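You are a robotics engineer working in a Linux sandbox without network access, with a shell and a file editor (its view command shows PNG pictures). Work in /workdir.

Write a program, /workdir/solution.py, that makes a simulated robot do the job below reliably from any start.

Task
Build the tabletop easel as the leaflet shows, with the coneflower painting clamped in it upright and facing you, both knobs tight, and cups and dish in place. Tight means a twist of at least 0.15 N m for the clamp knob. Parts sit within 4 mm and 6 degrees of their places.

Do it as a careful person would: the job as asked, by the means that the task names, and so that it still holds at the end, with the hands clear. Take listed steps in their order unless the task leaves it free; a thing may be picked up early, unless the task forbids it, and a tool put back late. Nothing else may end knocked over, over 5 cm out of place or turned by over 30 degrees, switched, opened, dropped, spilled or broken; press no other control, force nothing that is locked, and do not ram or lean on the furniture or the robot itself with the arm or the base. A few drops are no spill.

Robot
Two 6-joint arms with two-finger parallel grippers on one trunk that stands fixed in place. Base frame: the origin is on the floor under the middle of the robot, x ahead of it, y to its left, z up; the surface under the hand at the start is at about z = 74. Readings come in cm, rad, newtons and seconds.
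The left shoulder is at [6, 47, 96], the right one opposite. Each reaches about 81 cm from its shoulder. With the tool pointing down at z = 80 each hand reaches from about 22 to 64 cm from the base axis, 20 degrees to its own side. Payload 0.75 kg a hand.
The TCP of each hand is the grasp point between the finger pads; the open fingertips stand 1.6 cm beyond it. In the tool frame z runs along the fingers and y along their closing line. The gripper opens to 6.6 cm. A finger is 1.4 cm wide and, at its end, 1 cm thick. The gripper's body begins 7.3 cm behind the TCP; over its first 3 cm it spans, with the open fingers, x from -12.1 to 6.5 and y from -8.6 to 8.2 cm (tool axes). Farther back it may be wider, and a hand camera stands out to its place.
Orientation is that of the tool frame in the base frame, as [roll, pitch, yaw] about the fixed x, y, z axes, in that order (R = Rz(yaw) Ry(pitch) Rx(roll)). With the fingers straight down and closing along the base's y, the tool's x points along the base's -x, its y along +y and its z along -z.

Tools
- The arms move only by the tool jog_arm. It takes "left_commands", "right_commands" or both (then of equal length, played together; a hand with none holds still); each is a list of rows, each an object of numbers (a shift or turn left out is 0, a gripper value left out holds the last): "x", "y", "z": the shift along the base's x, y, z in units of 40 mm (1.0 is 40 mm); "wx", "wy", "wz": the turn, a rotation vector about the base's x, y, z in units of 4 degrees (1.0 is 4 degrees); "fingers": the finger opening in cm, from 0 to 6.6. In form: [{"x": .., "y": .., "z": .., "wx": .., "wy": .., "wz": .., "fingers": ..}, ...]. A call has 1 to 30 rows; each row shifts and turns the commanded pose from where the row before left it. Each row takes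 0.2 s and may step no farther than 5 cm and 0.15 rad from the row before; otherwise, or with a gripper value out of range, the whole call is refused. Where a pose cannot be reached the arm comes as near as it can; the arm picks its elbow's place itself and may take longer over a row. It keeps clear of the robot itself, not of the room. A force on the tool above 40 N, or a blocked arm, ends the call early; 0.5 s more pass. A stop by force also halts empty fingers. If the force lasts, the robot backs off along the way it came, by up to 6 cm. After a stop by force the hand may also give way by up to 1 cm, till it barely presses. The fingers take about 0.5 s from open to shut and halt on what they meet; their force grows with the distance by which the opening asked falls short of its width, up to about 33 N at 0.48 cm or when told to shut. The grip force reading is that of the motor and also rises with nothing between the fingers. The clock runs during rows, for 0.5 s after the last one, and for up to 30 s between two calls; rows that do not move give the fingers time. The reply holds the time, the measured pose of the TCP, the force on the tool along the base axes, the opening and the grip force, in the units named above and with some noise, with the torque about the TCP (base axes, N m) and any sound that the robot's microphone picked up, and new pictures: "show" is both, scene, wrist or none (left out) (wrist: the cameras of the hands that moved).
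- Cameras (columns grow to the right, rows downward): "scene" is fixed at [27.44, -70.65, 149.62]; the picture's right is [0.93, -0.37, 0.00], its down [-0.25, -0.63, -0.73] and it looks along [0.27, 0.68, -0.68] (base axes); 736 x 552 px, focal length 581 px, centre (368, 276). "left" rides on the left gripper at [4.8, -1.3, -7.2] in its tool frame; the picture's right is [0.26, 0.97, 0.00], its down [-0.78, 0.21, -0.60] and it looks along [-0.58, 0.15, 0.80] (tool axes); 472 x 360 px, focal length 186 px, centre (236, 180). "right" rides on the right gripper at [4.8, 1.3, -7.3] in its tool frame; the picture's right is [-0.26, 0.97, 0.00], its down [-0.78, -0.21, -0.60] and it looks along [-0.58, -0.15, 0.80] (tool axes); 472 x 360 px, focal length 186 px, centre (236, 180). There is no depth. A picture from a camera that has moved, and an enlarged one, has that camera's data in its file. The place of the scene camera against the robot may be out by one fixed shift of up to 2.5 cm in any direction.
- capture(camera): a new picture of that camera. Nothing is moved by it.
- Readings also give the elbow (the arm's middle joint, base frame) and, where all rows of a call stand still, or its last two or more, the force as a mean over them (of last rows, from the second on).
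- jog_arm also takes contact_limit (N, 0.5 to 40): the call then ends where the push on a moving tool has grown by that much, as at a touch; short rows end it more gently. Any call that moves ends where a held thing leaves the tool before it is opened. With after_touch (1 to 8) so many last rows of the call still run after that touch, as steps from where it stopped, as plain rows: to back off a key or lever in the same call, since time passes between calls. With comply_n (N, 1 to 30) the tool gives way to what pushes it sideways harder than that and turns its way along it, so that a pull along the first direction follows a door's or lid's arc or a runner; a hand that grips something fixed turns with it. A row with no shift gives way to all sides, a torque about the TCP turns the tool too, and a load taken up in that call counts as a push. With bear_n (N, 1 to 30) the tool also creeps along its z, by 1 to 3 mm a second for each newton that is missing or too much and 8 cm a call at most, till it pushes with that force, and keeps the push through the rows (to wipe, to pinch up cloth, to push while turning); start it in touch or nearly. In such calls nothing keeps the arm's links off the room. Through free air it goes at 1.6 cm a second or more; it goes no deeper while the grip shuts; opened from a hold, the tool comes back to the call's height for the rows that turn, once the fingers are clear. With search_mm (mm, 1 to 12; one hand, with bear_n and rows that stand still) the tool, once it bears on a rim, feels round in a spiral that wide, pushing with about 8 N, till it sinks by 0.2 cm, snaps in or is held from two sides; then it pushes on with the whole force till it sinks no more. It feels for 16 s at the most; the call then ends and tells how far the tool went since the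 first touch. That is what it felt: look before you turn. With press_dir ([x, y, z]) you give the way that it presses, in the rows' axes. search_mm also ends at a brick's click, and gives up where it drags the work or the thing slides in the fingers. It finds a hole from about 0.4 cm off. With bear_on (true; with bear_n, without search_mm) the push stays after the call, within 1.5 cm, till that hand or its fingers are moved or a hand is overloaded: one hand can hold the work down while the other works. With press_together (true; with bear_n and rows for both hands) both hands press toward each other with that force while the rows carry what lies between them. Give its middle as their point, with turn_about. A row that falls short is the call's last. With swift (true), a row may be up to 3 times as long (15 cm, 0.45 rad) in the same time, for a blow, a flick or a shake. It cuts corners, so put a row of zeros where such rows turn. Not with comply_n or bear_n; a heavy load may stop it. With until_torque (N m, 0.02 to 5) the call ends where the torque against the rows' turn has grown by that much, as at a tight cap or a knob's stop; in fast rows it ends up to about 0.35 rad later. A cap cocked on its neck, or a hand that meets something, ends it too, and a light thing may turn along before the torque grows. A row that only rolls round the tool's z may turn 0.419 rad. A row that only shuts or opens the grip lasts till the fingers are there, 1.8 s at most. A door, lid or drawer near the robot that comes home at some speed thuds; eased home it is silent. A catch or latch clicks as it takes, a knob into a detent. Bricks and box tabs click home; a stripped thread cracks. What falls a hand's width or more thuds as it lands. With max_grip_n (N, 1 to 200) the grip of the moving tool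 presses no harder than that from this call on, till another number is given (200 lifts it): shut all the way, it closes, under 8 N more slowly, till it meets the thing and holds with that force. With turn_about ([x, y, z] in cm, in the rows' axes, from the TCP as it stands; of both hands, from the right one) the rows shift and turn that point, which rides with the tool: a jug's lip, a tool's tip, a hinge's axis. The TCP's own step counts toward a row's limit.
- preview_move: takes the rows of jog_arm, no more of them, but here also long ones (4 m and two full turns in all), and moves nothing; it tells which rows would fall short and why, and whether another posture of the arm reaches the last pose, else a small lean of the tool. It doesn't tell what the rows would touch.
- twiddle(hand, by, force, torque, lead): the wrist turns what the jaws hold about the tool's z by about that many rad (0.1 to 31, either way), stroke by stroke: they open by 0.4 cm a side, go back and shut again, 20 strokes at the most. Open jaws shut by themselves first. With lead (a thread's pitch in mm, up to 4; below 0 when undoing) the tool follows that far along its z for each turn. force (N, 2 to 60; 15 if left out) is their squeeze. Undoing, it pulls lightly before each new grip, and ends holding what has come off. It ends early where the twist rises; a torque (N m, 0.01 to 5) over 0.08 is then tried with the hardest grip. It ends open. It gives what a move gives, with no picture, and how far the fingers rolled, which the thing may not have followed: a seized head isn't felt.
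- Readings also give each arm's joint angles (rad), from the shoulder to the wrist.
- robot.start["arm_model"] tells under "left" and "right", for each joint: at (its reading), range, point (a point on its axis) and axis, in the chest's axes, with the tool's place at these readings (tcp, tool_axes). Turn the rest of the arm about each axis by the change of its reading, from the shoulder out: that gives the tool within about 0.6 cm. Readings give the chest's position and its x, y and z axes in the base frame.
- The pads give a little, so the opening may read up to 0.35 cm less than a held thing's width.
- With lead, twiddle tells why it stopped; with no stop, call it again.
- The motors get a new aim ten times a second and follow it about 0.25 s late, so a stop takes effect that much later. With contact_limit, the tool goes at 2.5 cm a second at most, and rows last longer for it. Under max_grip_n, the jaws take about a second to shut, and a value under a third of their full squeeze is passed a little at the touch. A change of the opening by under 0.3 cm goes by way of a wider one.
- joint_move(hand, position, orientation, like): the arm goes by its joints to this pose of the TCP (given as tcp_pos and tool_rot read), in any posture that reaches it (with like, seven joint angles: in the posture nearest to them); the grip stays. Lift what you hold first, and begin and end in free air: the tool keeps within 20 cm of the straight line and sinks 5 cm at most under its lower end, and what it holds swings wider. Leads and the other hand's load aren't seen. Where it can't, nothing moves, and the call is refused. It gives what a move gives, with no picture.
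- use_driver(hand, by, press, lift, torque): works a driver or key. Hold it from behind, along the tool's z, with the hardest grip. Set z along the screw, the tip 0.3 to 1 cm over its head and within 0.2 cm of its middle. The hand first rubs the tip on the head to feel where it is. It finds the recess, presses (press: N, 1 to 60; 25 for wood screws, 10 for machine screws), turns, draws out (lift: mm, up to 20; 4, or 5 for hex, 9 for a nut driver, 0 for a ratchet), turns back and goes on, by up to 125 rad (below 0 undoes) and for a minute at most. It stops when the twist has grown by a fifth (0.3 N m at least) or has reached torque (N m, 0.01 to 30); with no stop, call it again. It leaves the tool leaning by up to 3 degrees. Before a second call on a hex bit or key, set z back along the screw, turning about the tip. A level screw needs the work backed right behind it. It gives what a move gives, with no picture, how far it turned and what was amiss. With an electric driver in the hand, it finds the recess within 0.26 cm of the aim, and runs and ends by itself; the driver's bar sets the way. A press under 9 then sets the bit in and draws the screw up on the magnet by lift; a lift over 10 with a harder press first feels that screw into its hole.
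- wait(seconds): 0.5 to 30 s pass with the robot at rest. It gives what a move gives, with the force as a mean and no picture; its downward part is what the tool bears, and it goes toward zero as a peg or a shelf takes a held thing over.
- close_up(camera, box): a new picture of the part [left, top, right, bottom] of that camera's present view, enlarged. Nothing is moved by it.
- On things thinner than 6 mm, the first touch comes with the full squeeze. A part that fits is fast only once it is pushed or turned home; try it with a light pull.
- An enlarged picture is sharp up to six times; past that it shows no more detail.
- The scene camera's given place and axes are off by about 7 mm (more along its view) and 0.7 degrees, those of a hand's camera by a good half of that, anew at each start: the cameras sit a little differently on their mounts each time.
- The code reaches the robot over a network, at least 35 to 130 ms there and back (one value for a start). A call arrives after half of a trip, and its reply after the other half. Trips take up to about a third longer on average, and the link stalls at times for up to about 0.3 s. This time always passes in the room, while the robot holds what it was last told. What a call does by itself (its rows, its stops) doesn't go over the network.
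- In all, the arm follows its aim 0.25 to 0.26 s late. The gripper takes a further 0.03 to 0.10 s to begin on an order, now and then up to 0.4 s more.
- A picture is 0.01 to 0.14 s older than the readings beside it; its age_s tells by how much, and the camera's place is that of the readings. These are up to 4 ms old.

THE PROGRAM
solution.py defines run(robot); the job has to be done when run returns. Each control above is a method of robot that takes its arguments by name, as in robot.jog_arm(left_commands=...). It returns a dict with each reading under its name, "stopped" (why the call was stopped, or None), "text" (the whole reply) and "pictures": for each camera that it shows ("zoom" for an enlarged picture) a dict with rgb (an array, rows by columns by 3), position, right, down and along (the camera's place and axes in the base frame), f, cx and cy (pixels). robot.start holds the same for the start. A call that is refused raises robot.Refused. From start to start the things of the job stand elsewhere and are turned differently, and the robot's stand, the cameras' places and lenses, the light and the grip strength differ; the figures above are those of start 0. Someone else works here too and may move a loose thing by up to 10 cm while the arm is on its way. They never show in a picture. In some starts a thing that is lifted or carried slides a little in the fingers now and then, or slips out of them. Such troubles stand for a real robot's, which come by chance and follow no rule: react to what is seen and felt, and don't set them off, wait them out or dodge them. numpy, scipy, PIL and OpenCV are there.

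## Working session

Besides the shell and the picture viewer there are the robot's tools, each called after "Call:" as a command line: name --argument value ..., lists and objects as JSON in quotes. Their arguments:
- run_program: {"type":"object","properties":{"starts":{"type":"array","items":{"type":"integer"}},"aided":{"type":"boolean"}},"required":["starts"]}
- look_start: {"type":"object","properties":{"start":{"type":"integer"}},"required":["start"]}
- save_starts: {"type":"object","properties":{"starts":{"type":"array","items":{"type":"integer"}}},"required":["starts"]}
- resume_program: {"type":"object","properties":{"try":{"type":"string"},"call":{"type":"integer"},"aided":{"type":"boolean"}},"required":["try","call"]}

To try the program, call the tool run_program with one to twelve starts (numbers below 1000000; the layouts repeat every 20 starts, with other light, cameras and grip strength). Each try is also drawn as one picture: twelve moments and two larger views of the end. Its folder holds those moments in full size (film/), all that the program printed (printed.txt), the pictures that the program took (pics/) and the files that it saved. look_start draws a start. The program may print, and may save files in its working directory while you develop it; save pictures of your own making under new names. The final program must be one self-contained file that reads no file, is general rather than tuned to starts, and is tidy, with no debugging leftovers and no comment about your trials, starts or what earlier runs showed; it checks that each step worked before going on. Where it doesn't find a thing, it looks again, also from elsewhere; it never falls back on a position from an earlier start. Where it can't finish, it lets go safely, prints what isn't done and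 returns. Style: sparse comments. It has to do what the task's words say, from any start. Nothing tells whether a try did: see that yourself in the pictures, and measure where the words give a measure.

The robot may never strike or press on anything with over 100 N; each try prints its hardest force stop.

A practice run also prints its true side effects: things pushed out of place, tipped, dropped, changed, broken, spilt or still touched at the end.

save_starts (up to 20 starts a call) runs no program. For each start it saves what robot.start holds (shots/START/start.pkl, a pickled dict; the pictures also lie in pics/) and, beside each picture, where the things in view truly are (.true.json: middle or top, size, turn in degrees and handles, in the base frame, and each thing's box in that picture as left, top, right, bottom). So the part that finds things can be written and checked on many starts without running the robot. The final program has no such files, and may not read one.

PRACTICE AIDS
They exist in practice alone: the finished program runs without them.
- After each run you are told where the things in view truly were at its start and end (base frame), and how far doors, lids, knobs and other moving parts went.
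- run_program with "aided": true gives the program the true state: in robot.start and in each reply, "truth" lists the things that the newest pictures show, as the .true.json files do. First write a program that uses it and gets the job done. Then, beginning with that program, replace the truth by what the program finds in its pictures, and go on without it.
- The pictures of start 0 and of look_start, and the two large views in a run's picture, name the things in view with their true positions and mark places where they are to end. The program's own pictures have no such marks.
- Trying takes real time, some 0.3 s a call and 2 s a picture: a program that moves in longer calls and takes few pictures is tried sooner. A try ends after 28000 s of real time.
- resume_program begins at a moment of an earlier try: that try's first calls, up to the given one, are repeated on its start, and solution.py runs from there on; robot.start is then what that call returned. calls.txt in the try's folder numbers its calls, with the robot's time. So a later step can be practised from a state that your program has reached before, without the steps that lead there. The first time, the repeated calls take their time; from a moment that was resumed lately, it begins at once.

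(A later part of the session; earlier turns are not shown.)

```bash
cd /workdir && sed -n 301,600p src/g_handling.py
```

```text
        """The cheapest way to go on: the first arm, its hold and joint angles, and a handover, a spot or None."""
        holds, (firsts, picks) = all_holds(part.name), self.beginnings(part)
        starts = {arm: cost.min(1) for arm, (cost, _) in picks.items()}
        ends = {arm: self.deliveries(arm, part, firsts, place)[0].min(1) for arm in starts}
        options = [(np.inf if aside else np.min(starts[arm] + ends[arm]), arm, np.argmin(starts[arm] + ends[arm]), None)
                   for arm in starts]
        if min(options, key=first)[0] > 9:
            if firsts is not holds:
                ends = {arm: self.deliveries(arm, part, holds, place)[0].min(1) for arm in self.arms}
            if part.name in OFF_CENTRE and not aside:
                options += self.handovers(part, firsts, starts, ends, False)
            if min(options, key=first)[0] > 16 and part.name != 'painting':
                options += self.stagings(part, firsts, starts, ends)
            if min(options, key=first)[0] > 25 and not aside:
                options += self.handovers(part, firsts, starts, ends, True)
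        log('PLAN',part.name,[('%.1f'%o[0],o[1].name[0],type(o[3]).__name__) for o in sorted(options,key=first)[:3]]) #DEV
        cost, arm, k, then = min(options, key=first)
        if cost == np.inf:
            raise Mishap('no way was found to bring the %s to its place' % part.name)
        j = picks[arm][0][k].argmin()
        return arm, firsts.G[k, j], firsts.width[k], picks[arm][1][k, j], then


# ---------------------------------------------------------------- picking, handing over and putting in

class Hands(Planner):
    def fetch(self, part, place, aside=False):
        """Gets the part into a hand that can put it in its place and returns that arm; or just sets it aside."""
        for _ in range(9):
            arm, G, width, q, then = self.plan(part, place, aside)
            log('   hold',arm.name,apply(G,PAD),'z',G[:3,2],'y',G[:3,1],'q',q) #DEV
            if not part.held:
                self.pick(arm, part, G, width, q)
            elif then is None:
                return arm
            elif isinstance(then, Spot):
                self.set_down(arm, part, then)
                if aside:
                    return None
            else:
                self.hand_over(arm, part, *then)
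        raise Mishap('the %s could not be taken hold of' % part.name)

    def views(self, arms, points):
        """Enlarged views of the points from the scene's camera and these arms', if they show any of them."""
        return [self.snap(arm, points) for arm in arms + [None] if self.shows(arm, points, self.parts) > 0.1]

    def look_at(self, arms, part):
        """Sharpens the pose of a part that a hand is near."""
        views = self.views(arms, part.corners)
        self.unsettle(part, 0.1)
        if not self.fit(views, [part], 0.55):
            raise Mishap('the %s is not where it was' % part.name)

    def identify(self, arm, part):
        """Makes sure from close by how the part lies, or finds where it has gone. True if it is as was thought."""
        wide, T = self.snap(arm), part.T
        self.orient(wide, [part])
        views = self.views([arm], part.corners + RANDOM.normal(size=part.corners.shape) * 0.4)
        part.found = False
        if not (self.adopt(part, [(T, 1)], views) and self.borne_out(views, part) > 0.7):
            part.found = False
            self.seek([part], views + [wide], apply(T, part.shape.centre))
        if not part.found:
            raise Mishap('the %s has gone' % part.name)
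        return norm(part.centre - apply(T, part.shape.centre)) < 0.6 and apart(T, part.T)[1] < 10

    def inspect(self, part):
        """Has the nearer hand's camera look at a part."""
        arm = self.arms[int(part.centre[1] < 0)]
        self.park(arm.other)
        way = unit(part.centre - arm.shoulder.T[:3, 3]) - 0.6 * Z
        self.travel(arm, self.vantage(arm, part.corners, 17 + part.shape.radius, way, 45), OPEN)
        self.identify(arm, part)

    def shove(self, part):
        cost, arm, track, gap, q, goal = min(self.pushes(part), key=first, default=[np.inf] * 6)
        if cost == np.inf:
            raise Mishap('the %s can be neither gripped nor pushed' % part.name)
        log('SHOVE',part.name,'%.1f'%cost,arm.name,part.centre,apply(goal,part.shape.centre)) #DEV
        self.park(arm.other)
        self.travel(arm, q, gap)
        if self.identify(arm, part):
            arm.slide(shift(z=0.7) @ track[1])
            arm.settle(shift(z=0.5) @ track[1], 0.2)
            arm.slide(shift(z=-0.2) @ track[1:3], 0.7, pressing=True)
            arm.slide([blend(track[2], track[1], 0.4 / apart(*track[1:3])[0]), track[3]])
            part.local = goal
            self.identify(arm, part)

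    def close_on(self, arm, part, G, width):
        scooped = lies_flat(part, part.T)

        def stages():
            return scoop(part.T, G[None], self.ground())[0][0] if scooped else [part.T @ G]

        arm.slide(stages()[0] @ shift(z=-2.6), 2)
        self.look_at([arm], part)
        if scooped:
            arm.settle(shift(z=0.6) @ stages()[0], 0.2, PAD)
            arm.slide(shift(z=-0.25) @ stages(), 0.5, pressing=True)
            arm.target = None
        else:
            arm.settle(stages()[0] @ shift(z=-2.2), 0.2, PAD, arm.T[:3, 2])
            arm.slide(stages()[0], 1)
            arm.settle(stages()[0], 0.13, PAD, tries=3)
        log('   closing, off by',apply(inv(stages()[-1])@arm.T,PAD)-PAD,arm.force) #DEV
        arm.grip(0)
        log('   gap %.2f for %.2f'%(arm.gap,width)) #DEV
        if not 0.3 * width - 0.05 < arm.gap < width + 0.35:
            arm.grip(width + WIDER)
            arm.slide(arm.T @ shift(z=-5))
            raise Mishap('the %s was not gripped' % part.name)
        self.belief.attach(part, arm.hand)
        expected = part.local @ G
        centred = shift(y=-apply(expected, PAD)[1]) @ pose(PAD, swing(expected[:3, 1], Y)) @ pose(-PAD) @ part.local
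        arm.held, arm.width, arm.other.held = part, arm.gap + 0.1, None
        part.local, part.level = shift(z=0.5) @ inv(G) if scooped else centred, False
        self.unsettle(part, 0.5 if scooped else 0.15)
        return 3 + 4 * scooped

    def let_go(self, arm, parent=None, back=5):
        if arm.held:
            self.belief.attach(arm.held, parent)
        arm.held = arm.target = None
        arm.grip(arm.width + LOOSE)
        arm.slide(arm.T @ shift(z=-back))

    def pick(self, arm, part, G, width, q):
        self.park(arm.other)
        self.travel(arm, q, SCOOP_GAP if lies_flat(part, part.T) else width + WIDER)
        if self.identify(arm, part):
            lift = self.close_on(arm, part, G, width)
            arm.slide(shift(z=lift) @ arm.T, 1)
            self.check_hold(arm)

    def seize(self, part, poses, holds):
        """Grips a part where it is, so that it can be led through the poses; returns the arm, or None if there is no way."""
        cost, arm, G, width, q = self.steering(part, poses, holds)
        if cost < np.inf:
            self.park(arm.other)
            self.travel(arm, q, width + WIDER)
            self.close_on(arm, part, G, width)
            return arm

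    def check_hold(self, arm):
        """Finds how the part sits in the fingers."""
        part, views, local = arm.held, self.views([arm], arm.held.corners), arm.held.local
        self.unsettle(part, 0.1)
        if self.fit(views, [part], 0.62):
            return
        views = self.views([arm], apply(arm.T, PAD + box(*[(-1, 1)] * 3) * (part.shape.radius + 1)))
        before, results = self.belief.save(), []
        for axis, degrees in [(Y, a) for a in (0, -20, 20, -45, 45, -75, 75)] + [(axis, a) for axis in (X, Z) for a in (-18, 18)]:
            part.local = turn(axis, degrees, PAD) @ local
            self.unsettle(part, 0.6)
            self.fit(views, [part], 0.3)
            results.append((self.borne_out(views, part) or 0, self.belief.save()))
            self.belief.restore(before)
        share, best = max(results, key=first)
        log('   rehold',*['%.2f'%r[0] for r in results]) #DEV
        if share < 0.58:
            raise Mishap('the %s is not in the hand as it should be' % part.name)
        self.belief.restore(best)

    def hand_over(self, giver, part, G, width, q, r):
        taker = giver.other
        log('   to',apply(G,PAD),'z',G[:3,2],'y',G[:3,1]) #DEV
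        self.park(taker)
        self.travel(giver, q)
        self.check_hold(giver)
        self.travel(taker, r, width + WIDER)
        self.look_at([taker], part)
        self.close_on(taker, part, G, width)
        self.let_go(giver, back=6)
        self.park(giver)
        self.check_hold(taker)

    def carry(self, arm, poses, step=0.5, **limits):
        """Moves the held part through these poses, pressing on what is in its way."""
        arm.slide(poses @ inv(arm.held.local), step, pressing=True, **limits)

    def bring(self, arm, part, place):
        """Brings the part to the beginning of its way in."""
        holds = Holds(part.name, inv(part.local)[None], [arm.width], [0])
        cost, q = self.deliveries(arm, part, holds, place)
        part.local = inv(holds.G[0, cost.argmin()])
        self.unsettle(part, 0.05)
        self.travel(arm, q[0, cost.argmin()])
        self.check_hold(arm)

    def set_down(self, arm, part, spot):
        self.bring(arm, part, spot)
        arm.settle(shift(z=0.6) @ spot.T @ inv(part.local), 0.25)
        self.carry(arm, shift(z=-0.3) @ spot.T)
        self.let_go(arm)
        self.unsettle(part, 0.3)
        self.look_at([arm], part)

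    def sight(self, part, place):
        """Measures how the held part lies against its place."""
        views = []
        for mouth in place.mouths:
            ends = np.array([apply(part.T, mouth), apply(place.pose(place.depth), mouth)])
            views += self.views(self.arms, (ends[:, None] + box(*[(-1.4, 1.4)] * 3)).reshape(-1, 3))
        self.unsettle(part, 0.03)
        for body in place.sight:
            self.unsettle(body, 0.02)
        if not (self.fit(views, place.sight + [part], 0.55) or self.refit(views, part, place)):
            raise Mishap('the %s and its place do not look as they should' % part.name)
        doubt = max(norm(self.belief.doubt(part, place.sight[0], part.T @ pose(m))[:2]) for m in place.mouths) #DEV
        log('   sight',len(views),'doubt %.3f'%doubt,'off',*[apply(inv(place.pose(place.depth))@part.T,m)-m for m in place.mouths],rotvec(inv(place.pose())@part.T)/DEG) #DEV

    def refit(self, views, part, place):
        """Fits the views again, allowing for the part and the easel having shifted."""
        if part.held:
            self.check_hold(self.holder(part))
        for body in {part, self.base, *place.sight}:
            self.unsettle(body, 0.25)
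        return self.fit(views, place.sight + [part], 0.5)

    def short(self, part, place):
        """How far the part is from home."""
        return np.mean((apply(inv(place.pose()) @ part.T, place.mouths) - place.mouths)[:, 2])

    def watch(self, arm, place):
        """Brings the arm's camera to where it sees a part meet its place."""
        points = apply(place.pose(place.depth), (place.mouths[:, None] + box((-1.5, 1.5), (-1.5, 1.5), (0.3,))).reshape(-1, 3))
        way = unit(points.mean(0) - arm.shoulder.T[:3, 3] + (0, 0, -10))
        self.travel(arm, self.vantage(arm, points, 19 + np.ptp(place.mouths[:, 1]) / 2, way, 50), OPEN)

    def line_up(self, arm, part, place, start):
        for lift, within in ((0.4, 0.15), (0.08, 0.07)):
            T = place.pose(place.depth + lift) @ start @ inv(part.local)
            arm.settle(T, within, apply(part.local, place.mouths.mean(0)), part.T[:3, 2] * (lift > 0.2))
            self.sight(part, place)

    def enter(self, arm, part, place):
        tracks = place.pose(place.depth) @ place.entries @ inv(part.local)
        cost = arm.reach(tracks, arm.width, self.obstacles(arm), -0.1)[0] * RANDOM.uniform(1, 1.3, len(tracks))
        entry = place.entries[cost.argmin()]
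        self.line_up(arm, part, place, entry[0])
        self.carry(arm, place.pose(place.depth) @ entry[1:])
        log('   entered to %.2f'%(place.depth-self.short(part,place)),(inv(place.pose())@part.T)[:2,3],arm.force) #DEV
        return self.short(part, place) < place.depth + entry[-1, 2, 3] / 2

    def press_home(self, arm, part, place):
        """Slides the part home by stages, rocking it where it sticks."""
        for _ in range(8 + int(place.depth)):
            short = self.short(part, place)
            out = max(short - (1.3 if short > place.depth - 1.5 else 3), -0.5)
            self.carry(arm, place.pose(out), 0.5 if out < 1 else 1)
            left = self.short(part, place)
            log('   push to %.2f: %.2f'%(out,left),(inv(place.pose())@part.T)[:2,3],arm.force) #DEV
            if left < 0.15:
                return
            if left > max(out, 0) + 0.7 or short - left < 0.1:
                self.carry(arm, place.pose(left))
                self.check_hold(arm)
                self.sight(part, place)
                left = self.short(part, place)
                if left < 0.15:
                    return
                rocking = turn(np.array((X, Y, -X, -Y)), 2, place.mouths.mean(0))
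                self.carry(arm, place.pose(left - 0.6) @ np.concatenate([rocking, [EYE]]))
        raise Mishap('the %s sticks' % part.name)

    def put_in(self, arm, part, place):
        for _ in range(8):
            if self.enter(arm, part, place):
                return
            self.carry(arm, place.pose(place.depth + 0.7))
            arm.target = None
        raise Mishap('the %s does not go in' % part.name)

    def release(self, arm, part, place):
        self.let_go(arm, self.base)
        self.unsettle(part, 0.15)
        views = self.views(self.arms, part.corners)
        if not (self.fit(views, place.sight + [part], 0.55) or self.refit(views, part, place)):
            raise Mishap('the %s did not stay in its place' % part.name)
        log('   REST',part.name,offset(inv(place.pose())@part.T)*(1,1,1,57,57,57)) #DEV
```

```bash
cd /workdir && cat src/e_arm.py
```

```text
# ---------------------------------------------------------------- the arms

AXES = (Z, Y, Y, X, Y, X)
LINKS = (EYE, EYE, shift(5.955, 0, 30) @ turn(Y, -90), shift(30), EYE, EYE)
FLANGE = shift(19.97) @ turn(Y, 90)
PLAY = np.array([1.5, 12.5, 6.5, 2.5, 3.5, 2.0]) * 1e-3
GIVE = np.array([0, 2.6, 2.0, 9.0, 8.0, 0]) * 1e-3
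WANDER = np.array([0.9, 0.9, 1.0, 1.5, 1.5, 1.2]) * 1e-3
PACE = np.array([3.0, 3.0, 2.5, 1.0, 1.2, 0.8])
OPEN = 6.6


def spin(axis, angles):
    i, j = (np.argmax(axis) + 1) % 3, (np.argmax(axis) + 2) % 3
    T = np.tile(EYE, np.shape(angles) + (1, 1))
    T[..., i, i] = T[..., j, j] = np.cos(angles)
    T[..., j, i], T[..., i, j] = np.sin(angles), -np.sin(angles)
    return T


def joint_frames(q):
    """The frames of the six joints and of the tool, from the shoulder."""
    frames = [EYE]
    for j in range(6):
        frames.append(frames[-1] @ LINKS[j] @ spin(AXES[j], q[..., j]))
    return frames[1:] + [frames[-1] @ FLANGE]


def joint_angles(T):
    """Both wrist postures that put the tool at T, from the shoulder; NaN where it is out of reach."""
    wrist, upper = T[..., :3, 3] - 19.97 * T[..., :3, 2], np.hypot(5.955, 30)
    cosine = (np.sum(wrist ** 2, -1) - upper ** 2 - 900) / (60 * upper)
    bend = np.arccos(np.where(np.abs(cosine) < 1, cosine, np.nan))
    yaw, kink = np.arctan2(wrist[..., 1], wrist[..., 0]), np.arctan2(5.955, 30)
    lift = (np.arctan2(norm(wrist[..., :2], axis=-1), wrist[..., 2]) - kink
            - np.arctan2(30 * np.sin(bend), upper + 30 * cosine))
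    M = (spin(Z, yaw) @ spin(Y, lift + bend + kink - np.pi / 2)).swapaxes(-1, -2) @ T @ spin(Y, -np.pi / 2)
    pitch = np.arccos(np.clip(M[..., 0, 0], -1, 1))
    return np.stack([np.stack([yaw, lift, bend + kink, np.arctan2(s * M[..., 1, 0], -s * M[..., 2, 0]), s * pitch,
                               np.arctan2(s * M[..., 0, 1], s * M[..., 0, 2])], -1) for s in (1, -1)], -2)


def leeway(q):
    """How far the joints are from their limits."""
    bracket = np.maximum(-np.cos(q[..., 5]) * np.sign(q[..., 4]), 0)
    return np.nan_to_num(np.min([2.2 - np.abs(q[..., 0]), 1.2 - np.abs(q[..., 1]), q[..., 2] - 0.36, 2.75 - q[..., 2],
                                 3.0 - np.abs(q[..., 3]), 3.0 - np.abs(q[..., 5]), q[..., 4] + 1.8,
                                 2.1 - 0.45 * bracket - np.abs(q[..., 4])], 0), nan=-1)


def sag(q):
    """By how much each joint comes to rest short of its aim under the arm's weight."""
    frames = joint_frames(q)
    weights = ((1, apply(frames[1], (2, 0, 20)), 0.078), (2, apply(frames[2], (13, 0, 0)), 0.074),
               (5, apply(frames[6], (-1, 0, -11)), 0.088))
    moments = [sum(w * np.cross(p - frames[j][..., :3, 3], Z) for link, p, w in weights if link >= j) for j in range(6)]
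    return GIVE * np.stack([np.sum(moments[j] * (frames[j][..., :3, :3] @ AXES[j]), -1) for j in range(6)], -1)


def joint_twists(frames):
    back = inv(frames[6])
    return np.array([adjoint(back @ f)[:, 3:] @ axis for f, axis in zip(frames, AXES)]).T


def as_rows(aims):
    T = joint_frames(np.array(aims))[6]
    steps = [np.r_[(b - a)[:3, 3] / 4, rotvec(b @ inv(a)) / DEG / 4] for a, b in zip(T, T[1:])]
    shares = [int(max(norm(step[:3]) / 1.2, norm(step[3:]) / 2.1)) + 1 for step in steps]
    return [dict(zip(('x', 'y', 'z', 'wx', 'wy', 'wz'), map(float, step / n))) for step, n in zip(steps, shares) for _ in range(n)]


class Hand(Body):
    """The tool's frame: the joints' readings with a fixed and a wandering error for each."""

    def __init__(self, name, shape, shoulder):
        super().__init__(name, shape, parent=shoulder)
        self.q, self.trim = np.zeros(6), np.zeros(12)

    @property
    def error(self):
        return self.trim[:6] + self.trim[6:]

    def basis(self):
        return self.twists

    def move(self, step):
        self.trim = self.trim + step
        self.frames = joint_frames(self.q + self.error)
        self.local, self.twists = self.frames[6], np.tile(joint_twists(self.frames), 2)


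class Arm:
    def __init__(self, robot, belief, side, trunk):
        self.robot, self.belief, self.side, self.name = robot, belief, side, 'left' if side > 0 else 'right'
        self.signs = np.array([-side, 1, 1, -side, 1, -side])
        self.root = shift(6, 47 * side, 96)
        self.shoulder = Body('shoulder', local=self.root, parent=trunk)
        self.hand = Hand(self.name + ' hand', gripper_shape(side), self.shoulder)
        self.camera = Body(self.name + ' camera', local=MOUNTS[side], parent=self.hand)
        self.tips = [Body('finger', TIPS[s], parent=self.hand) for s in SIDES]
        self.fingers = [Body('finger', FINGERS[s], parent=self.hand) for s in SIDES]
        self.links = [Body('link', shape, parent=self.shoulder) for shape in (UPPER_ARM, FOREARM)]
        self.body_balls = np.vstack([self.hand.shape.balls() + (0, 0, 0, 0.5), WRIST_BALLS])
        belief.forget(self.shoulder, spread(0.3, 0.3))
        belief.forget(self.hand, np.diag(np.r_[np.array([0.7, 0.7, 0.7, 2.5, 2.5, 2.5]) * DEG, WANDER] ** 2))
        belief.forget(self.camera, spread(0.3, 0.45))
        self.read(robot.start)
        self.held, self.home, self.target, self.aim = None, None, None, self.q + sag(self.q)

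    @property
    def q(self):
        return self.hand.q

    @property
    def T(self):
        return self.hand.T

    @property
    def origin(self):
        """Where the next path begins: while the arm presses on something, where it is trying to get to."""
        return self.q if self.target is None else self.target

    @property
    def bodies(self):
        return [self.hand] + self.fingers + self.links

    def bodies_at(self, q, gap=OPEN):
        frames = [self.shoulder.T @ f for f in joint_frames(q + self.hand.error)]
        poses = [frames[6]] + [frames[6] @ shift(y=s * gap / 2) for s in SIDES] + frames[1:3]
        return [Body(body.name, body.shape, T) for body, T in zip(self.bodies, poses)]

    def read(self, reply):
        q = np.delete(reply[self.name + '_joint angles'], 2) * self.signs
        tool = pose(reply[self.name + '_tcp_pos'], Rotation.from_euler('xyz', reply[self.name + '_tool_rot']).as_matrix())
        frames, weight = joint_frames(q), np.array([0.07, 0.07, 0.07, 1, 1, 1])
        J = joint_twists(frames) * weight[:, None]
        q = q + np.linalg.solve(J.T @ J + np.eye(6), J.T @ (weight * offset(inv(self.root @ frames[6]) @ tool)))
        self.gap, self.force = reply[self.name + '_finger_gap'], np.array(reply[self.name + '_force'])
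        self.torque = np.array(reply.get(self.name + '_wrist_torque',(0,0,0))) #DEV
        kept = np.r_[np.ones(6), np.full(6, np.exp(-norm(q - self.q) / 0.15))]
        slot, P = self.belief.slots[self.hand], self.belief.P
        P[slot] *= kept[:, None]
        P[:, slot] *= kept
        P[slot, slot] += np.diag((1 - kept ** 2) * np.r_[WANDER, WANDER] ** 2)
        self.hand.q = q
        self.hand.move((kept - 1) * self.hand.trim)
        for s, tip, finger in zip(SIDES, self.tips, self.fingers):
            tip.local = finger.local = shift(y=s * self.gap / 2)
        self.links[0].local, self.links[1].local = self.hand.frames[1:3]

    def fk(self, q):
        return self.shoulder.T @ joint_frames(q + self.hand.error)[6]

    def ik(self, T):
        return joint_angles(inv(self.shoulder.T) @ T) - self.hand.error

    def hand_balls(self, gap):
        """Balls round the hand, in the tool's frame."""
        gap = np.asarray(gap, float)[..., None, None]
        fingers = [FINGER_BALLS * (1, s, 1, 1) + gap * (0, s / 2, 0, 0) for s in SIDES]
        return np.concatenate(fingers + [self.body_balls + 0 * gap], -2)

    def room(self, q, gap, bodies, load=None):
        """How near the arm comes to the bodies at each q; load is a held part's balls in the tool's frame."""
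        frames = [self.shoulder.T @ f for f in joint_frames(q + self.hand.error)]
        groups = [(frames[6], self.hand_balls(gap)), (frames[2], FOREARM_BALLS)] + ([] if load is None else [(frames[6], load)])
        centres = np.concatenate([apply(T, balls[..., :3]) for T, balls in groups], -2)
        radii = np.concatenate([np.broadcast_to(balls[..., 3], T.shape[:-2] + balls.shape[-2:-1]) for T, balls in groups], -1)
        return clearance(centres, radii, bodies)

    def load(self):
        if self.held:
            balls = self.held.shape.balls()
            return np.c_[apply(self.held.local, balls[:, :3]), balls[:, 3]]

    def reach(self, tracks, gap, bodies, least=0.0):
        """For tracks of hand poses (N, W, 4, 4): the cost of each, infinite where it won't do, and its joint angles."""
        q = self.ik(tracks)
        spare = np.minimum(leeway(q), np.abs(q[..., 4]) - 0.12).min(1)
        jump = np.abs(np.diff(q, axis=1, prepend=q[:, :1])).max((1, 3))
        cost = np.where((spare > 0.03) & (jump < 1.0), 0.12 / np.maximum(spare, 0.03) + jump
                        + 0.1 * np.abs(q[:, 0, :, 3]) ** 2 + 0.03 * np.abs(q[:, 0, :, 5]) ** 2, np.inf)
        q, cost = q[np.arange(len(q)), :, cost.argmin(1)], cost.min(1)
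        gap, room = np.broadcast_to(gap, cost.shape), np.full(len(cost), 3.0)
        for w in range(q.shape[1]):
            ok = np.isfinite(cost) & (room > least)
            room[ok] = np.minimum(room[ok], self.room(q[ok, w], gap[ok], bodies))
        return np.where(room > least, cost + 0.25 / (np.maximum(room - least, 0) + 0.15), np.inf), q

    def route(self, goal, bodies):
        """A path to the joint angles goal that keeps clear of the bodies, by a lazily checked road map."""
        load, ends = self.load(), np.array([self.q, goal])
        near = np.minimum(self.room(ends, self.gap, bodies, load) - 0.1, 1.5)
        up = self.held.local[:3, 2] if self.held and self.held.name in ('cup', 'dish') else None
        level = 0 if up is None else min((self.fk(ends)[:, 2, :3] @ up).min() - 0.05, 0.8)

        def free(q):
            away = norm((q[:, None] - ends) * PACE, axis=-1)
            ok = (leeway(q) > min(0, leeway(ends).min() - 0.01)) & (True if up is None else self.fk(q)[:, 2, :3] @ up > level)
            ok[ok] = self.room(q[ok], self.gap, bodies, load) > np.minimum((near + 1.5 * away).min(1), 1.5)[ok]
            return ok

        def passable(a, b):
            q = np.linspace(a, b, int(norm((b - a) * PACE) / 0.08) + 2)
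            return free(q[::5]).all() and free(q).all()

        if passable(*ends):
            return [goal]
        for noise in (0.25, 0.5, 0.9):
            T = self.fk(ends)[:, None]
            lifted = self.ik(np.concatenate([shift(z=np.array([4, 9, 16])) @ T, T @ shift(z=np.array([-4, -9, -14]))], 1))
            mixed = ends[0] + np.clip(RANDOM.uniform(-0.2, 1.2, (500, 1)), 0, 1) * (ends[1] - ends[0])
            mixed += RANDOM.normal(size=(500, 6)) * noise * (0.6, 0.7, 0.7, 1, 1, 1) - (0, 0.8 * noise, 0, 0, 0, 0)
            nodes = np.vstack([lifted.reshape(-1, 6), mixed[:160 if up is None else 500]])
            nodes = np.vstack([ends, nodes[free(nodes)][:140]])
            lengths = norm((nodes[:, None] - nodes) * PACE, axis=-1)
            lengths, checked = lengths + 0.25 * lengths ** 1.5 + 0.6, set()
            lengths[0, 1] = lengths[1, 0] = 0
            for _ in range(150):
                before, path = dijkstra(lengths, indices=0, return_predecessors=True)[1], [1]
                while path[0] > 0:
                    path.insert(0, before[path[0]])
                if path[0] < 0:
                    break
                for a, b in zip(path, path[1:]):
                    if (a, b) not in checked and not passable(nodes[a], nodes[b]):
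                        lengths[a, b] = lengths[b, a] = 0
                        break
                    checked.add((a, b))
                else:
                    return list(nodes[path[1:]])
        raise Mishap('no clear way for the %s arm' % self.name)

    def line(self, poses):
        """Joint angles along straight lines of the hand through these poses."""
        path = [self.origin]
        for T in np.reshape(poses, (-1, 4, 4)):
            here = self.fk(path[-1])
            count = int(max(apart(here, T)[0], apart(here, T)[1] / 4)) + 1
            for q in self.ik(blend(here, T, np.arange(1, count + 1) / count)):
                q = q[np.argmin(np.nan_to_num(norm(q - path[-1], axis=1), nan=9))]
                if leeway(q) < -0.05 or np.abs(q - path[-1]).max() > 0.6:
                    raise Mishap('the %s arm cannot follow a line' % self.name)
                path.append(q)
        return path[1:]

    def aims(self, path, step):
        """Aims for the joints, row by row, that lead them along the path by their sag and friction."""
        knots = np.array([self.origin] + list(path))
        fine = np.vstack([np.linspace(a, b, int(np.abs(b - a).max() / 0.02) + 1, endpoint=False)
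                          for a, b in zip(knots, knots[1:])] + [knots[-1]])
        T = joint_frames(fine)[6]
        cm, degrees = apart(T[1:], T[:-1])
        run = np.r_[0, np.cumsum(np.max([cm, degrees / 2.2, np.abs(np.diff(fine, axis=0)).max(1) * 20], 0) + 1e-6)]
        ramp = np.minimum(np.arange(1, 600) * 0.34, 1) * step
        count = next(n for n in range(1, 600) if np.minimum(ramp[:n], ramp[n - 1::-1]).sum() >= run[-1])
        marks = np.r_[0, 0, np.cumsum(np.minimum(ramp[:count], ramp[count - 1::-1]))]
        q = np.stack([np.interp(marks * run[-1] / marks[-1], run, column) for column in fine.T], 1)
        lead = self.aim - sag(self.origin) - self.origin
        excess = lead - np.clip(lead, -PLAY, PLAY)
        leads = [lead - excess + np.clip(0.35 * excess, -0.002, 0.002)]
        for moving in np.diff(q[1:], axis=0)[np.r_[0, 0:count]]:
            leads.append(np.where(np.abs(moving) > 1e-5, np.sign(moving) * PLAY, np.clip(leads[-1], -PLAY, PLAY)))
        return q + sag(q) + leads

    def send(self, rows, **options):
        reply = self.robot.jog_arm(**{self.name + '_commands': rows}, **options)
        for arm in self.pair:
            arm.read(reply)
        if reply['stopped']:
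            self.aim, self.target = self.q, None
            raise Mishap(reply['stopped'])
        return reply

    def drive(self, aims, fingers=None, target=None, **limits):
        """Plays the aims, of which the first is the present one."""
        rows, self.aim, self.target = as_rows(aims) + [{}], aims[-1], target
        if fingers is not None:
            rows[0]['fingers'] = float(np.clip(fingers, 0, OPEN))
        for part in np.array_split(rows, (len(rows) + 29) // 30):
            self.send(list(part), **limits)

    def follow(self, path, step=3.2, fingers=None, pressing=False, **limits):
        self.drive(self.aims(path, step), fingers, path[-1] if pressing else None, **limits)

    def settle(self, T, within=0.08, point=np.zeros(3), free=np.zeros(3), tries=6):
        """Brings a point of the tool to its place for the pose T, any error along the direction free counting less."""
        for _ in range(tries):
            error = apply(self.T, point) - apply(T, point)
            if norm(error - 0.7 * free * (free @ error)) < within and apart(self.T, T)[1] < 8 * within:
                break
            q = self.line(T)[-1]
            aims = self.aims([np.where(np.abs(q - self.q) * PACE > 0.0012, q, self.q)], 1.5)
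            # The controller passes over small changes of aim; a brief roll makes it take up the last one.
            self.drive(np.vstack([aims[:-1], aims[-1] - np.copysign((0, 0, 0, 0, 0, 0.02), aims[-1] - self.q), aims[-1]]))

    def slide(self, poses, step=1.5, **options):
        self.follow(self.line(poses), step, **options)

    def grip(self, gap, force=None):
        self.send([{'fingers': float(np.clip(gap, 0, OPEN))}], **({'max_grip_n': force} if force else {}))
```

```bash
cd /workdir && cat src/f_bench.py devtail.py exp4.py
```

```text
# ---------------------------------------------------------------- the bench and looking at it

class Part(Body):
    def __init__(self, name):
        super().__init__(name, SHAPES[name])
        self.found = self.placed = self.level = False

    @property
    def held(self):
        return isinstance(self.parent, Hand)

    @property
    def corners(self):
        return apply(self.T, self.shape.corners)


class Bench:
    def __init__(self, robot):
        self.robot, self.belief = robot, Belief()
        self.trunk = Body('trunk', TRUNK)
        self.arms = [Arm(robot, self.belief, side, self.trunk) for side in SIDES]
        for arm, other in zip(self.arms, self.arms[::-1]):
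            arm.pair, arm.other = self.arms, other
        self.camera = Body('scene camera', local=stated_pose(robot.start['pictures']['scene']), parent=self.trunk)
        self.belief.forget(self.trunk, spread((2.5, 2.5, 0.5), (0.2, 0.2, 1.2)))
        self.belief.forget(self.camera, spread(1.5, 0.8))
        self.board = Body('board', SHAPES['board'], shift(47, 0, BOARD_Z))
        self.rests = Body('rests', SHAPES['rests'], parent=self.board)
        self.leaflet = Body('leaflet', SHAPES['leaflet'], shift(23, 35, TABLE_Z - BOARD_Z) @ turn(Y, 27), self.board)
        self.table, room = Body('table', TABLE, parent=self.board), Body('room', ROOM, parent=self.board)
        self.fixed = [self.board, self.rests, self.leaflet, self.table, room, self.trunk]
        self.kit = [Part(name) for name in KIT]
        self.base = self.kit[0]
        for body in [self.leaflet] + self.kit:
            self.belief.forget(body, spread(0, 0))

    @property
    def parts(self):
        return [p for p in self.kit if p.found]

    def blockers(self):
        return self.fixed[:3] + self.parts

    def obstacles(self, arm, without=()):
        return self.fixed + arm.other.bodies + [p for p in self.parts if p is not arm.held and p not in without]

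    def travel(self, arm, q, fingers=None):
        for _ in range(4):
            arm.follow(arm.route(q, self.obstacles(arm)), fingers=fingers)
            if np.abs(arm.q - q).max() < 0.08:
                return
        raise Mishap('the %s arm did not get to its place' % arm.name)

    def park(self, arm):
        """Draws the arm back to where it is least in the scene camera's way."""
        if arm.home is None:
            homes = np.array([(yaw * arm.side, *fold) for yaw in (0, 0.3, -0.5, 0.7, -1.0, 1.2, 1.6)
                              for fold in ((-1.0, 2.15, 0, 1.3, 0), (-1.1, 2.5, 0, 0.5, 0), (-0.6, 0.9, 0, 0.6, 0))])
            points = apply(self.board.T, box(np.arange(-20, 25, 4), np.arange(-46, 50, 4), (1, 20)))
            covered = [hidden(self.camera.T[:3, 3], points, arm.bodies_at(q)).mean() for q in homes]
            cost = covered + 0.0003 * np.arange(len(homes)) + (arm.room(homes, OPEN, self.fixed) < 2.9)
            arm.home = homes[np.argmin(cost)]
        if norm(arm.q - arm.home) > 0.2:
            self.travel(arm, arm.home)

    def screens(self, arm=None):
        return arm.fingers + arm.other.bodies if arm else self.arms[0].bodies + self.arms[1].bodies + [self.trunk]

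    def pixels(self, arm, points):
        """Where the points lie in the whole picture of a hand's camera or the scene's, as shares of its size."""
        whole, camera = self.robot.start['pictures'][arm.name if arm else 'scene'], arm.camera if arm else self.camera
        local = apply(inv(camera.T), points)
        return whole['f'] * local[:, :2] / np.maximum(local[:, 2:], 0.1) / whole['rgb'].shape[1::-1] + 0.5

    def shows(self, arm, points, without=()):
        """The share of the points that a hand's camera or the scene's can see."""
        eye = (arm.camera if arm else self.camera).T[:3, 3]
        covered = hidden(eye, points, self.screens(arm) + [b for b in self.blockers() if b not in without])
        return np.mean(~covered & np.all(np.abs(self.pixels(arm, points) - 0.5) < 0.48, 1))

    def snap(self, arm=None, points=None, most=5.5):
        """A view from a hand's camera or else the scene's, enlarged round the points if there are any."""
        if points is None:
            return self.crop(arm)
        uv = np.clip(self.pixels(arm, points), 0, 1)
        return self.crop(arm, (uv.min(0) + uv.max(0)) / 2, max(np.ptp(uv, axis=0).max() * 1.15, 1 / most))

    def crop(self, arm, middle=None, share=1.0):
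        name = arm.name if arm else 'scene'
        if share < 0.85:
            corner, size = np.clip(middle - share / 2, 0, 1 - share), self.robot.start['pictures'][name]['rgb'].shape[1::-1]
            reply = self.robot.close_up(camera=name, box=[int(v) for v in np.r_[corner * size, (corner + share) * size]])
        else:
            reply = self.robot.capture(camera=name)
        return View(reply['pictures']['zoom' if share < 0.85 else name], arm.camera if arm else self.camera, self.screens(arm))

    def tiles(self):
        """Enlarged scene views that cover the table."""
        uv = self.pixels(None, apply(self.board.T, box(np.arange(-20, 29, 4), np.arange(-48, 53, 4), (-1, 3))))
        uv, views = uv[np.all((uv > 0) & (uv < 1), 1)], []
        middles = box(*[np.linspace(0.2, 0.8, 13)] * 2, (0,))[:, :2]
        while len(uv):
            inside = np.abs(uv - middles[:, None]).max(2) < 0.2001
            best = np.argmax(inside.sum(1) * inside[:, np.argmax(norm(uv - uv.mean(0), axis=1))])
            views.append(self.crop(None, middles[best], 0.43))
            uv = uv[~inside[best]]
        return views

    def fit(self, views, bodies, least=0.45):
        return fit(self.belief, views, bodies, self.blockers(), least)[0] >= least

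    def borne_out(self, views, part):
        """How well the views bear out the part's pose; None if they hardly show it."""
        match = matches(views, part, self.blockers())
        return match.mean() if len(match) > 20 else None

    def orient(self, view, without=()):
        """Places a view's camera by all that lies still in it."""
        return self.fit([view], [self.board, self.rests] + [p for p in self.parts if p not in without and not p.held], 0.35)

    def unsettle(self, part, cm):
        """Allows for the part having stirred by about that much."""
        half, middle = np.ptp(part.shape.corners, axis=0) / 2, part.T @ pose(part.shape.centre)
        if part.held:
            self.belief.loosen(part, spread((cm, 0.1 * cm, cm), (3 * cm, 12 * cm, 2 * cm)), part.parent.T @ pose(PAD))
        elif part.level:
            self.belief.loosen(part, spread((cm, cm, 0.003), (0.01, 0.01, cm / part.shape.radius / DEG)), pose(part.centre))
        else:
            self.belief.loosen(part, spread(0.7 * cm, cm / np.sqrt(half @ half - half ** 2) / DEG), middle)

    def vantage(self, arm, points, distance, way=-Z, leeway_degrees=35):
        """Joint angles from which a hand's camera sees the points from about that distance along that way."""
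        points = np.reshape(points, (-1, 3))
        sights = unit(unit(way) + RANDOM.normal(size=(700, 3)) * leeway_degrees * DEG / 2)
        ranges = distance * RANDOM.uniform(0.85, 1.25, 700)
        R = rot(sights * RANDOM.uniform(-np.pi, np.pi, (700, 1))) @ swing(unit((0, -0.3, 1)), sights)
        cameras = pose(points.mean(0) - sights * ranges[:, None], R)
        bodies = self.obstacles(arm)
        cost, q = arm.reach((cameras @ inv(arm.camera.local))[:, None], OPEN, bodies, 2.0)
        cost += 0.25 * norm((q[:, 0] - arm.q) * PACE, axis=1) + (between(sights, way) / leeway_degrees) ** 2
        best = [i for i in np.argsort(np.nan_to_num(cost, nan=np.inf))[:25] if np.isfinite(cost[i])]
        if not best:
            raise Mishap('the %s hand has no place to look from' % arm.name)
        return q[min(best, key=lambda i: cost[i] + 4 * hidden(cameras[i, :3, 3], points, bodies).mean()), 0]

    def find_board(self):
        view = self.snap()
        outlines = [Outline(view, body, [self.board], 8) for body in (self.board, self.rests)]
        shifts = box(np.arange(-14, 14.1, 0.7), np.arange(-20, 20.1, 0.7), (0,))
        score = sum(weight * view.edge_score(view.project(apply(o.body.T, o.body.shape.P[o.index]) + shifts[:, None]),
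                                             o.normal, 2).mean(1) for o, weight in zip(outlines, (1, 0.3)))
        self.board.local = pose(shifts[np.argmax(score)]) @ self.board.local
        if not self.orient(view):
            raise Mishap('the board was not found')
        self.belief.loosen(self.leaflet, spread((3, 4, 0.05), (0.1, 0.7, 4)), pose(self.leaflet.T[:3, 3]))
        found = any(self.fit([view], [self.leaflet], 0.55) for _ in range(4))
        self.leaflet.local = shift(-1.5 if found else -4) @ self.leaflet.local
        self.belief.forget(self.leaflet, spread(0, 0))

    def ground(self):
        return Ground([self.board, self.rests, self.table] + [p for p in self.parts if p is self.base and p.placed])

    def adopt(self, part, poses, views):
        """Fits the part from each of these poses, then turned over and laid level, and keeps what is borne out best."""
        before, results = self.belief.save(), [(0, 0, None, 0, None)]

        def weigh(T, favour, level=False):
            part.local, part.parent, part.found, part.level = T, None, True, level
            self.belief.forget(part, spread(0.04, 0.3))
            self.unsettle(part, 0.25)
            self.fit(views, [part], 0.3)
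            match = matches(views, part, self.blockers())
            log('   ',part.name,'%.2f'%favour,len(match),'%.2f %.0f'%(np.sum(match)/(len(match)+1e-9),np.sum(match-.45)),part.T[2,:3].round(2),part.centre.round(1)) #DEV
            if len(match) > 12:
                results.append((favour * np.sum(match - 0.45), match.mean(), part.T, favour, self.belief.save()))
            self.belief.restore(before)

        for T, favour in poses:
            weigh(T, favour)
        _, share, T, favour, _ = max(results, key=first)
        for flip in FLIPS.get(part.name, ()) if share > 0.45 else ():
            weigh(T @ flip, favour * (0.8 if (T @ flip)[2, :3] @ UPS[part.name][0] < -0.5 else 1))
        for _, share, T, favour, _ in sorted(results, key=first)[-2:]:
            level = self.ground().level(part.name, T) if share > 0.45 else None
            if level is not None:
                weigh(level, 1.25 * favour, True)
        _, share, _, _, best = max(results, key=first)
        if share > 0.58:
            self.belief.restore(best)
        return share > 0.58

    def seek(self, parts, views, near=None):
        """Looks for these parts in the views."""
        search = Search(views, self.board, self.leaflet, self.ground(), [p for p in self.parts if p is not self.base or not p.placed])
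        for part in parts:
            for _ in range(2):
                poses, scores = search.candidates(part.name, near, 14)
                if self.adopt(part, [(T, s) for T, s in zip(poses, scores) if s > max(0.65 * scores[0], 0.12)], views):
                    search.known.append(part)
                    sight = unit(part.centre - views[0].camera.T[:3, 3])
                    self.belief.loosen(part, spread((0, 0, 0.05 if part.level else 0.35), 0), pose(part.centre, swing(Z, sight)))
                    break

    def survey(self):
        """Checks that the loose parts lie where they were thought to, and finds those that don't."""
        for arm in self.arms:
            self.park(arm)
        views = self.tiles()
        for view in views:
            self.orient(view)
        for part in self.parts:
            if not part.held and part.parent is None:
                self.unsettle(part, 0.1)
                self.fit(views, [part], 0.55)
                part.found = (self.borne_out(views, part) or 1) > 0.55
        self.seek([p for p in self.kit if not p.found], views)

    def scan(self, arm, places):
        """Looks at these places on the board with a hand's camera, for the parts that are still missing too."""
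        for x, y in places:
            self.travel(arm, self.vantage(arm, apply(self.board.T, (x, y * arm.side, 0)), 34), OPEN)
            view = self.snap(arm)
            if self.orient(view) and len(self.parts) < len(self.kit):
                self.seek([p for p in self.kit if not p.found], [view])

    def gauge_camera(self, arm):
        """Finds how the hand's camera sits, from the fingers at two openings."""
        for gap in (2.0, OPEN):
            arm.grip(gap)
            arm.send([{}])
            view = self.snap(arm)
            view.screens = arm.tips
            fit(self.belief, [view], arm.tips, [])

    def get_bearings(self):
        for arm in self.arms:
            self.park(arm)
        self.find_board()
        for arm in self.arms:
            arm.home = None
        self.survey()
        for arm in self.arms:
            self.gauge_camera(arm)
            self.scan(arm, ((-8, 8), (14, 10), (12, 32), (-8, 30)))
            self.park(arm)


# ======== dev tail
import pickle as _pk, time as _time, glob as _glob, os as _os
_LOG=sys.stdout if globals().get('OFFLINE') else open('log.txt','w',buffering=1); _CALLS=[0,0.0]; _BENCH=[None]; _PIC={}
np.set_printoptions(precision=2,suppress=True,linewidth=200)
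def log(*a): print('%d %.0f|'%tuple(_CALLS),*a,file=_LOG)
def _state(b):
    allb=list(b.belief.slots)+[b.board]
    def ref(x): return None if x is None else allb.index(x)
    return dict(P=b.belief.P.copy(),
        bodies=[dict(name=x.name,local=x.local,parent=ref(x.parent),q=getattr(x,'q',None),trim=getattr(x,'trim',None),extra={k:v for k,v in vars(x).items() if isinstance(v,(int,float,str,bool,np.floating,np.bool_,np.integer)) and k!='name'}) for x in allb],
        arms=[dict(aim=a.aim,home=a.home,gap=a.gap,held=ref(a.held),extra={k:v for k,v in vars(a).items() if k in('width','target','closing')}) for a in b.arms],call=_CALLS[0],
        extra={k:v for k,v in vars(b).items() if k in('done','stage')})
def _load(b,s):
    allb=list(b.belief.slots)+[b.board]
    for x,d in zip(allb,s['bodies']):
        x.local=d['local']; x.parent=None if d['parent'] is None else allb[d['parent']]; vars(x).update(d['extra'])
        if d['q'] is not None: x.q=d['q']; x.trim=d['trim']; x.move(np.zeros(12))
    if s['P'] is not None: b.belief.P=s['P'].copy()
    vars(b).update(s.get('extra',{}))
    for a,d in zip(b.arms,s['arms']):
        a.aim=d['aim']; a.home=d['home']; a.held=None if d['held'] is None else allb[d['held']]; vars(a).update(d['extra'])
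        T=a.root@joint_frames(a.q)[6]; a.read({a.name+'_tcp_pos':T[:3,3],a.name+'_tool_rot':Rotation.from_matrix(T[:3,:3]).as_euler('xyz'),a.name+'_joint angles':np.insert(a.q*a.signs,2,0),a.name+'_finger_gap':d['gap'],a.name+'_force':[0,0,0]})
    return allb
TN={'easel base':'base','easel upright':'upright','easel ledge':'ledge','stop peg':'peg','water cup':'cup','coneflower painting':'painting','top clamp':'clamp','head rail':'rail','porcelain dish':'dish','clamp knob':'knob'}
def versus(b,truth):
    tb=[t for t in truth if t['name']=='easel board']
    if not tb: return
    W=b.board.T@inv(shift(*tb[0]['centre'][:2],BOARD_Z)@turn(Z,tb[0]['yaw']+90))
    for p in b.kit:
        c=[(norm(apply(W,t['centre'])-p.centre),t) for t in truth if TN.get(t['name'])==p.name]
        if not p.found: log('VS',p.name,'MISSING')
        elif c: e,t=min(c,key=first); log('VS %-8s'%p.name,'err',p.centre-apply(W,t['centre']),'up',p.T[2,:3],'tilt',t['tilt'],'yaw %.0f %.0f'%(heading(p.T),t['yaw']+90),'BAD' if e>.35 else '')
def checkpoint(tag):
    _pk.dump(dict(_state(_BENCH[0]),pictures=_BENCH[0].robot.start['pictures']),open('ck_%s.pkl'%tag,'wb')); log('CHECKPOINT',tag,'cpu %.0f'%_time.process_time())
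class _Robot:
    def __init__(s,r): s.r=r; s.start=r.start; s.Refused=r.Refused; s.truth=r.start.get('truth'); s.n=0; _os.makedirs('d',exist_ok=True)
    def __getattr__(s,name):
        def call(**k):
            o=getattr(s.r,name)(**k); _CALLS[0]+=1; _CALLS[1]=o.get('time_s',_CALLS[1]); s.last=o
            if o.get('truth'): s.truth=o['truth']
            if o.get('stopped'): log('STOP',o['stopped'][:200])
            t=o.get('text','')
            for w in ('sound','thud','click','crack'):
                if w in t: log('SOUND',[l for l in t.split('\n') if w in l][0][:150]); break
            for cam,p in (o.get('pictures') or {}).items():
                n=_CALLS[0]; p['call']=n; cv2.imwrite('d/%d.png'%n,np.asarray(p['rgb'])[...,::-1],[cv2.IMWRITE_PNG_COMPRESSION,1])
                st=_state(_BENCH[0]); st['P']=st['P']
                _pk.dump(dict(meta={a:b for a,b in p.items() if a!='rgb'},cam=k.get('camera',cam),state=st,truth=o.get('truth')),open('d/%d.pkl'%n,'wb'))
            return o
        return call
_vi=View.__init__
def _vinit(s,p,*a,**k): _vi(s,p,*a,**k); s.call=p.get('call',0)
View.__init__=_vinit
_fit=fit
def fit(belief,views,bodies,blockers,least=0.45):
    T0=[b.T for b in bodies]; t=_time.process_time(); r=_fit(belief,views,bodies,blockers,least); b=bodies[-1]
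    log('  fit',[v.call for v in views],'+'.join(x.name for x in bodies) if len(bodies)<4 else 'many','%.2f n%d'%r,'moved %.2f %.1f'%apart(T0[-1],b.T),'' if r[0]>=least else 'REJECT','%.2fs'%(_time.process_time()-t))
    if _BENCH[0] is not None and views and not globals().get('OFFLINE'):
        st=_state(_BENCH[0]); st['P']=None
        for v in views: _pk.dump(st,open('d/%d.after'%v.call,'wb'))
    return r
_bi=Bench.__init__
def _binit(s,r): _BENCH[0]=s; _bi(s,r)
Bench.__init__=_binit

def resumed(robot,ck,cls):
    s=_pk.load(open('/workdir/runs/'+ck+'.pkl','rb')); now=robot.start
    robot=_Robot(robot); st=_pk.load(open('/workdir/shots/%d/start.pkl'%(int(ck.split('start')[1].split('/')[0])%20),'rb'))
    robot.start=dict(st,pictures=s.get('pictures',st['pictures'])); b=cls(robot); _load(b,s); _CALLS[0]=s['call']
    if 'left_tcp_pos' in now:
        for a in b.arms: a.read(now)
    return b
def guarded(f):
    import traceback
    try: f()
    except Exception: log(traceback.format_exc()); print('EXC',traceback.format_exc()[-300:])
def job(b):
    b.get_bearings(); checkpoint('seen'); b.base.placed=True
    n=int(_os.getcwd().split('start')[-1])
    for a in STEPS_.get(n,ORDER): b.persist(b.fit_part,*a,tries=2)
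def run(robot):
    robot=_Robot(robot); b=Builder(robot); guarded(lambda:job(b))
```

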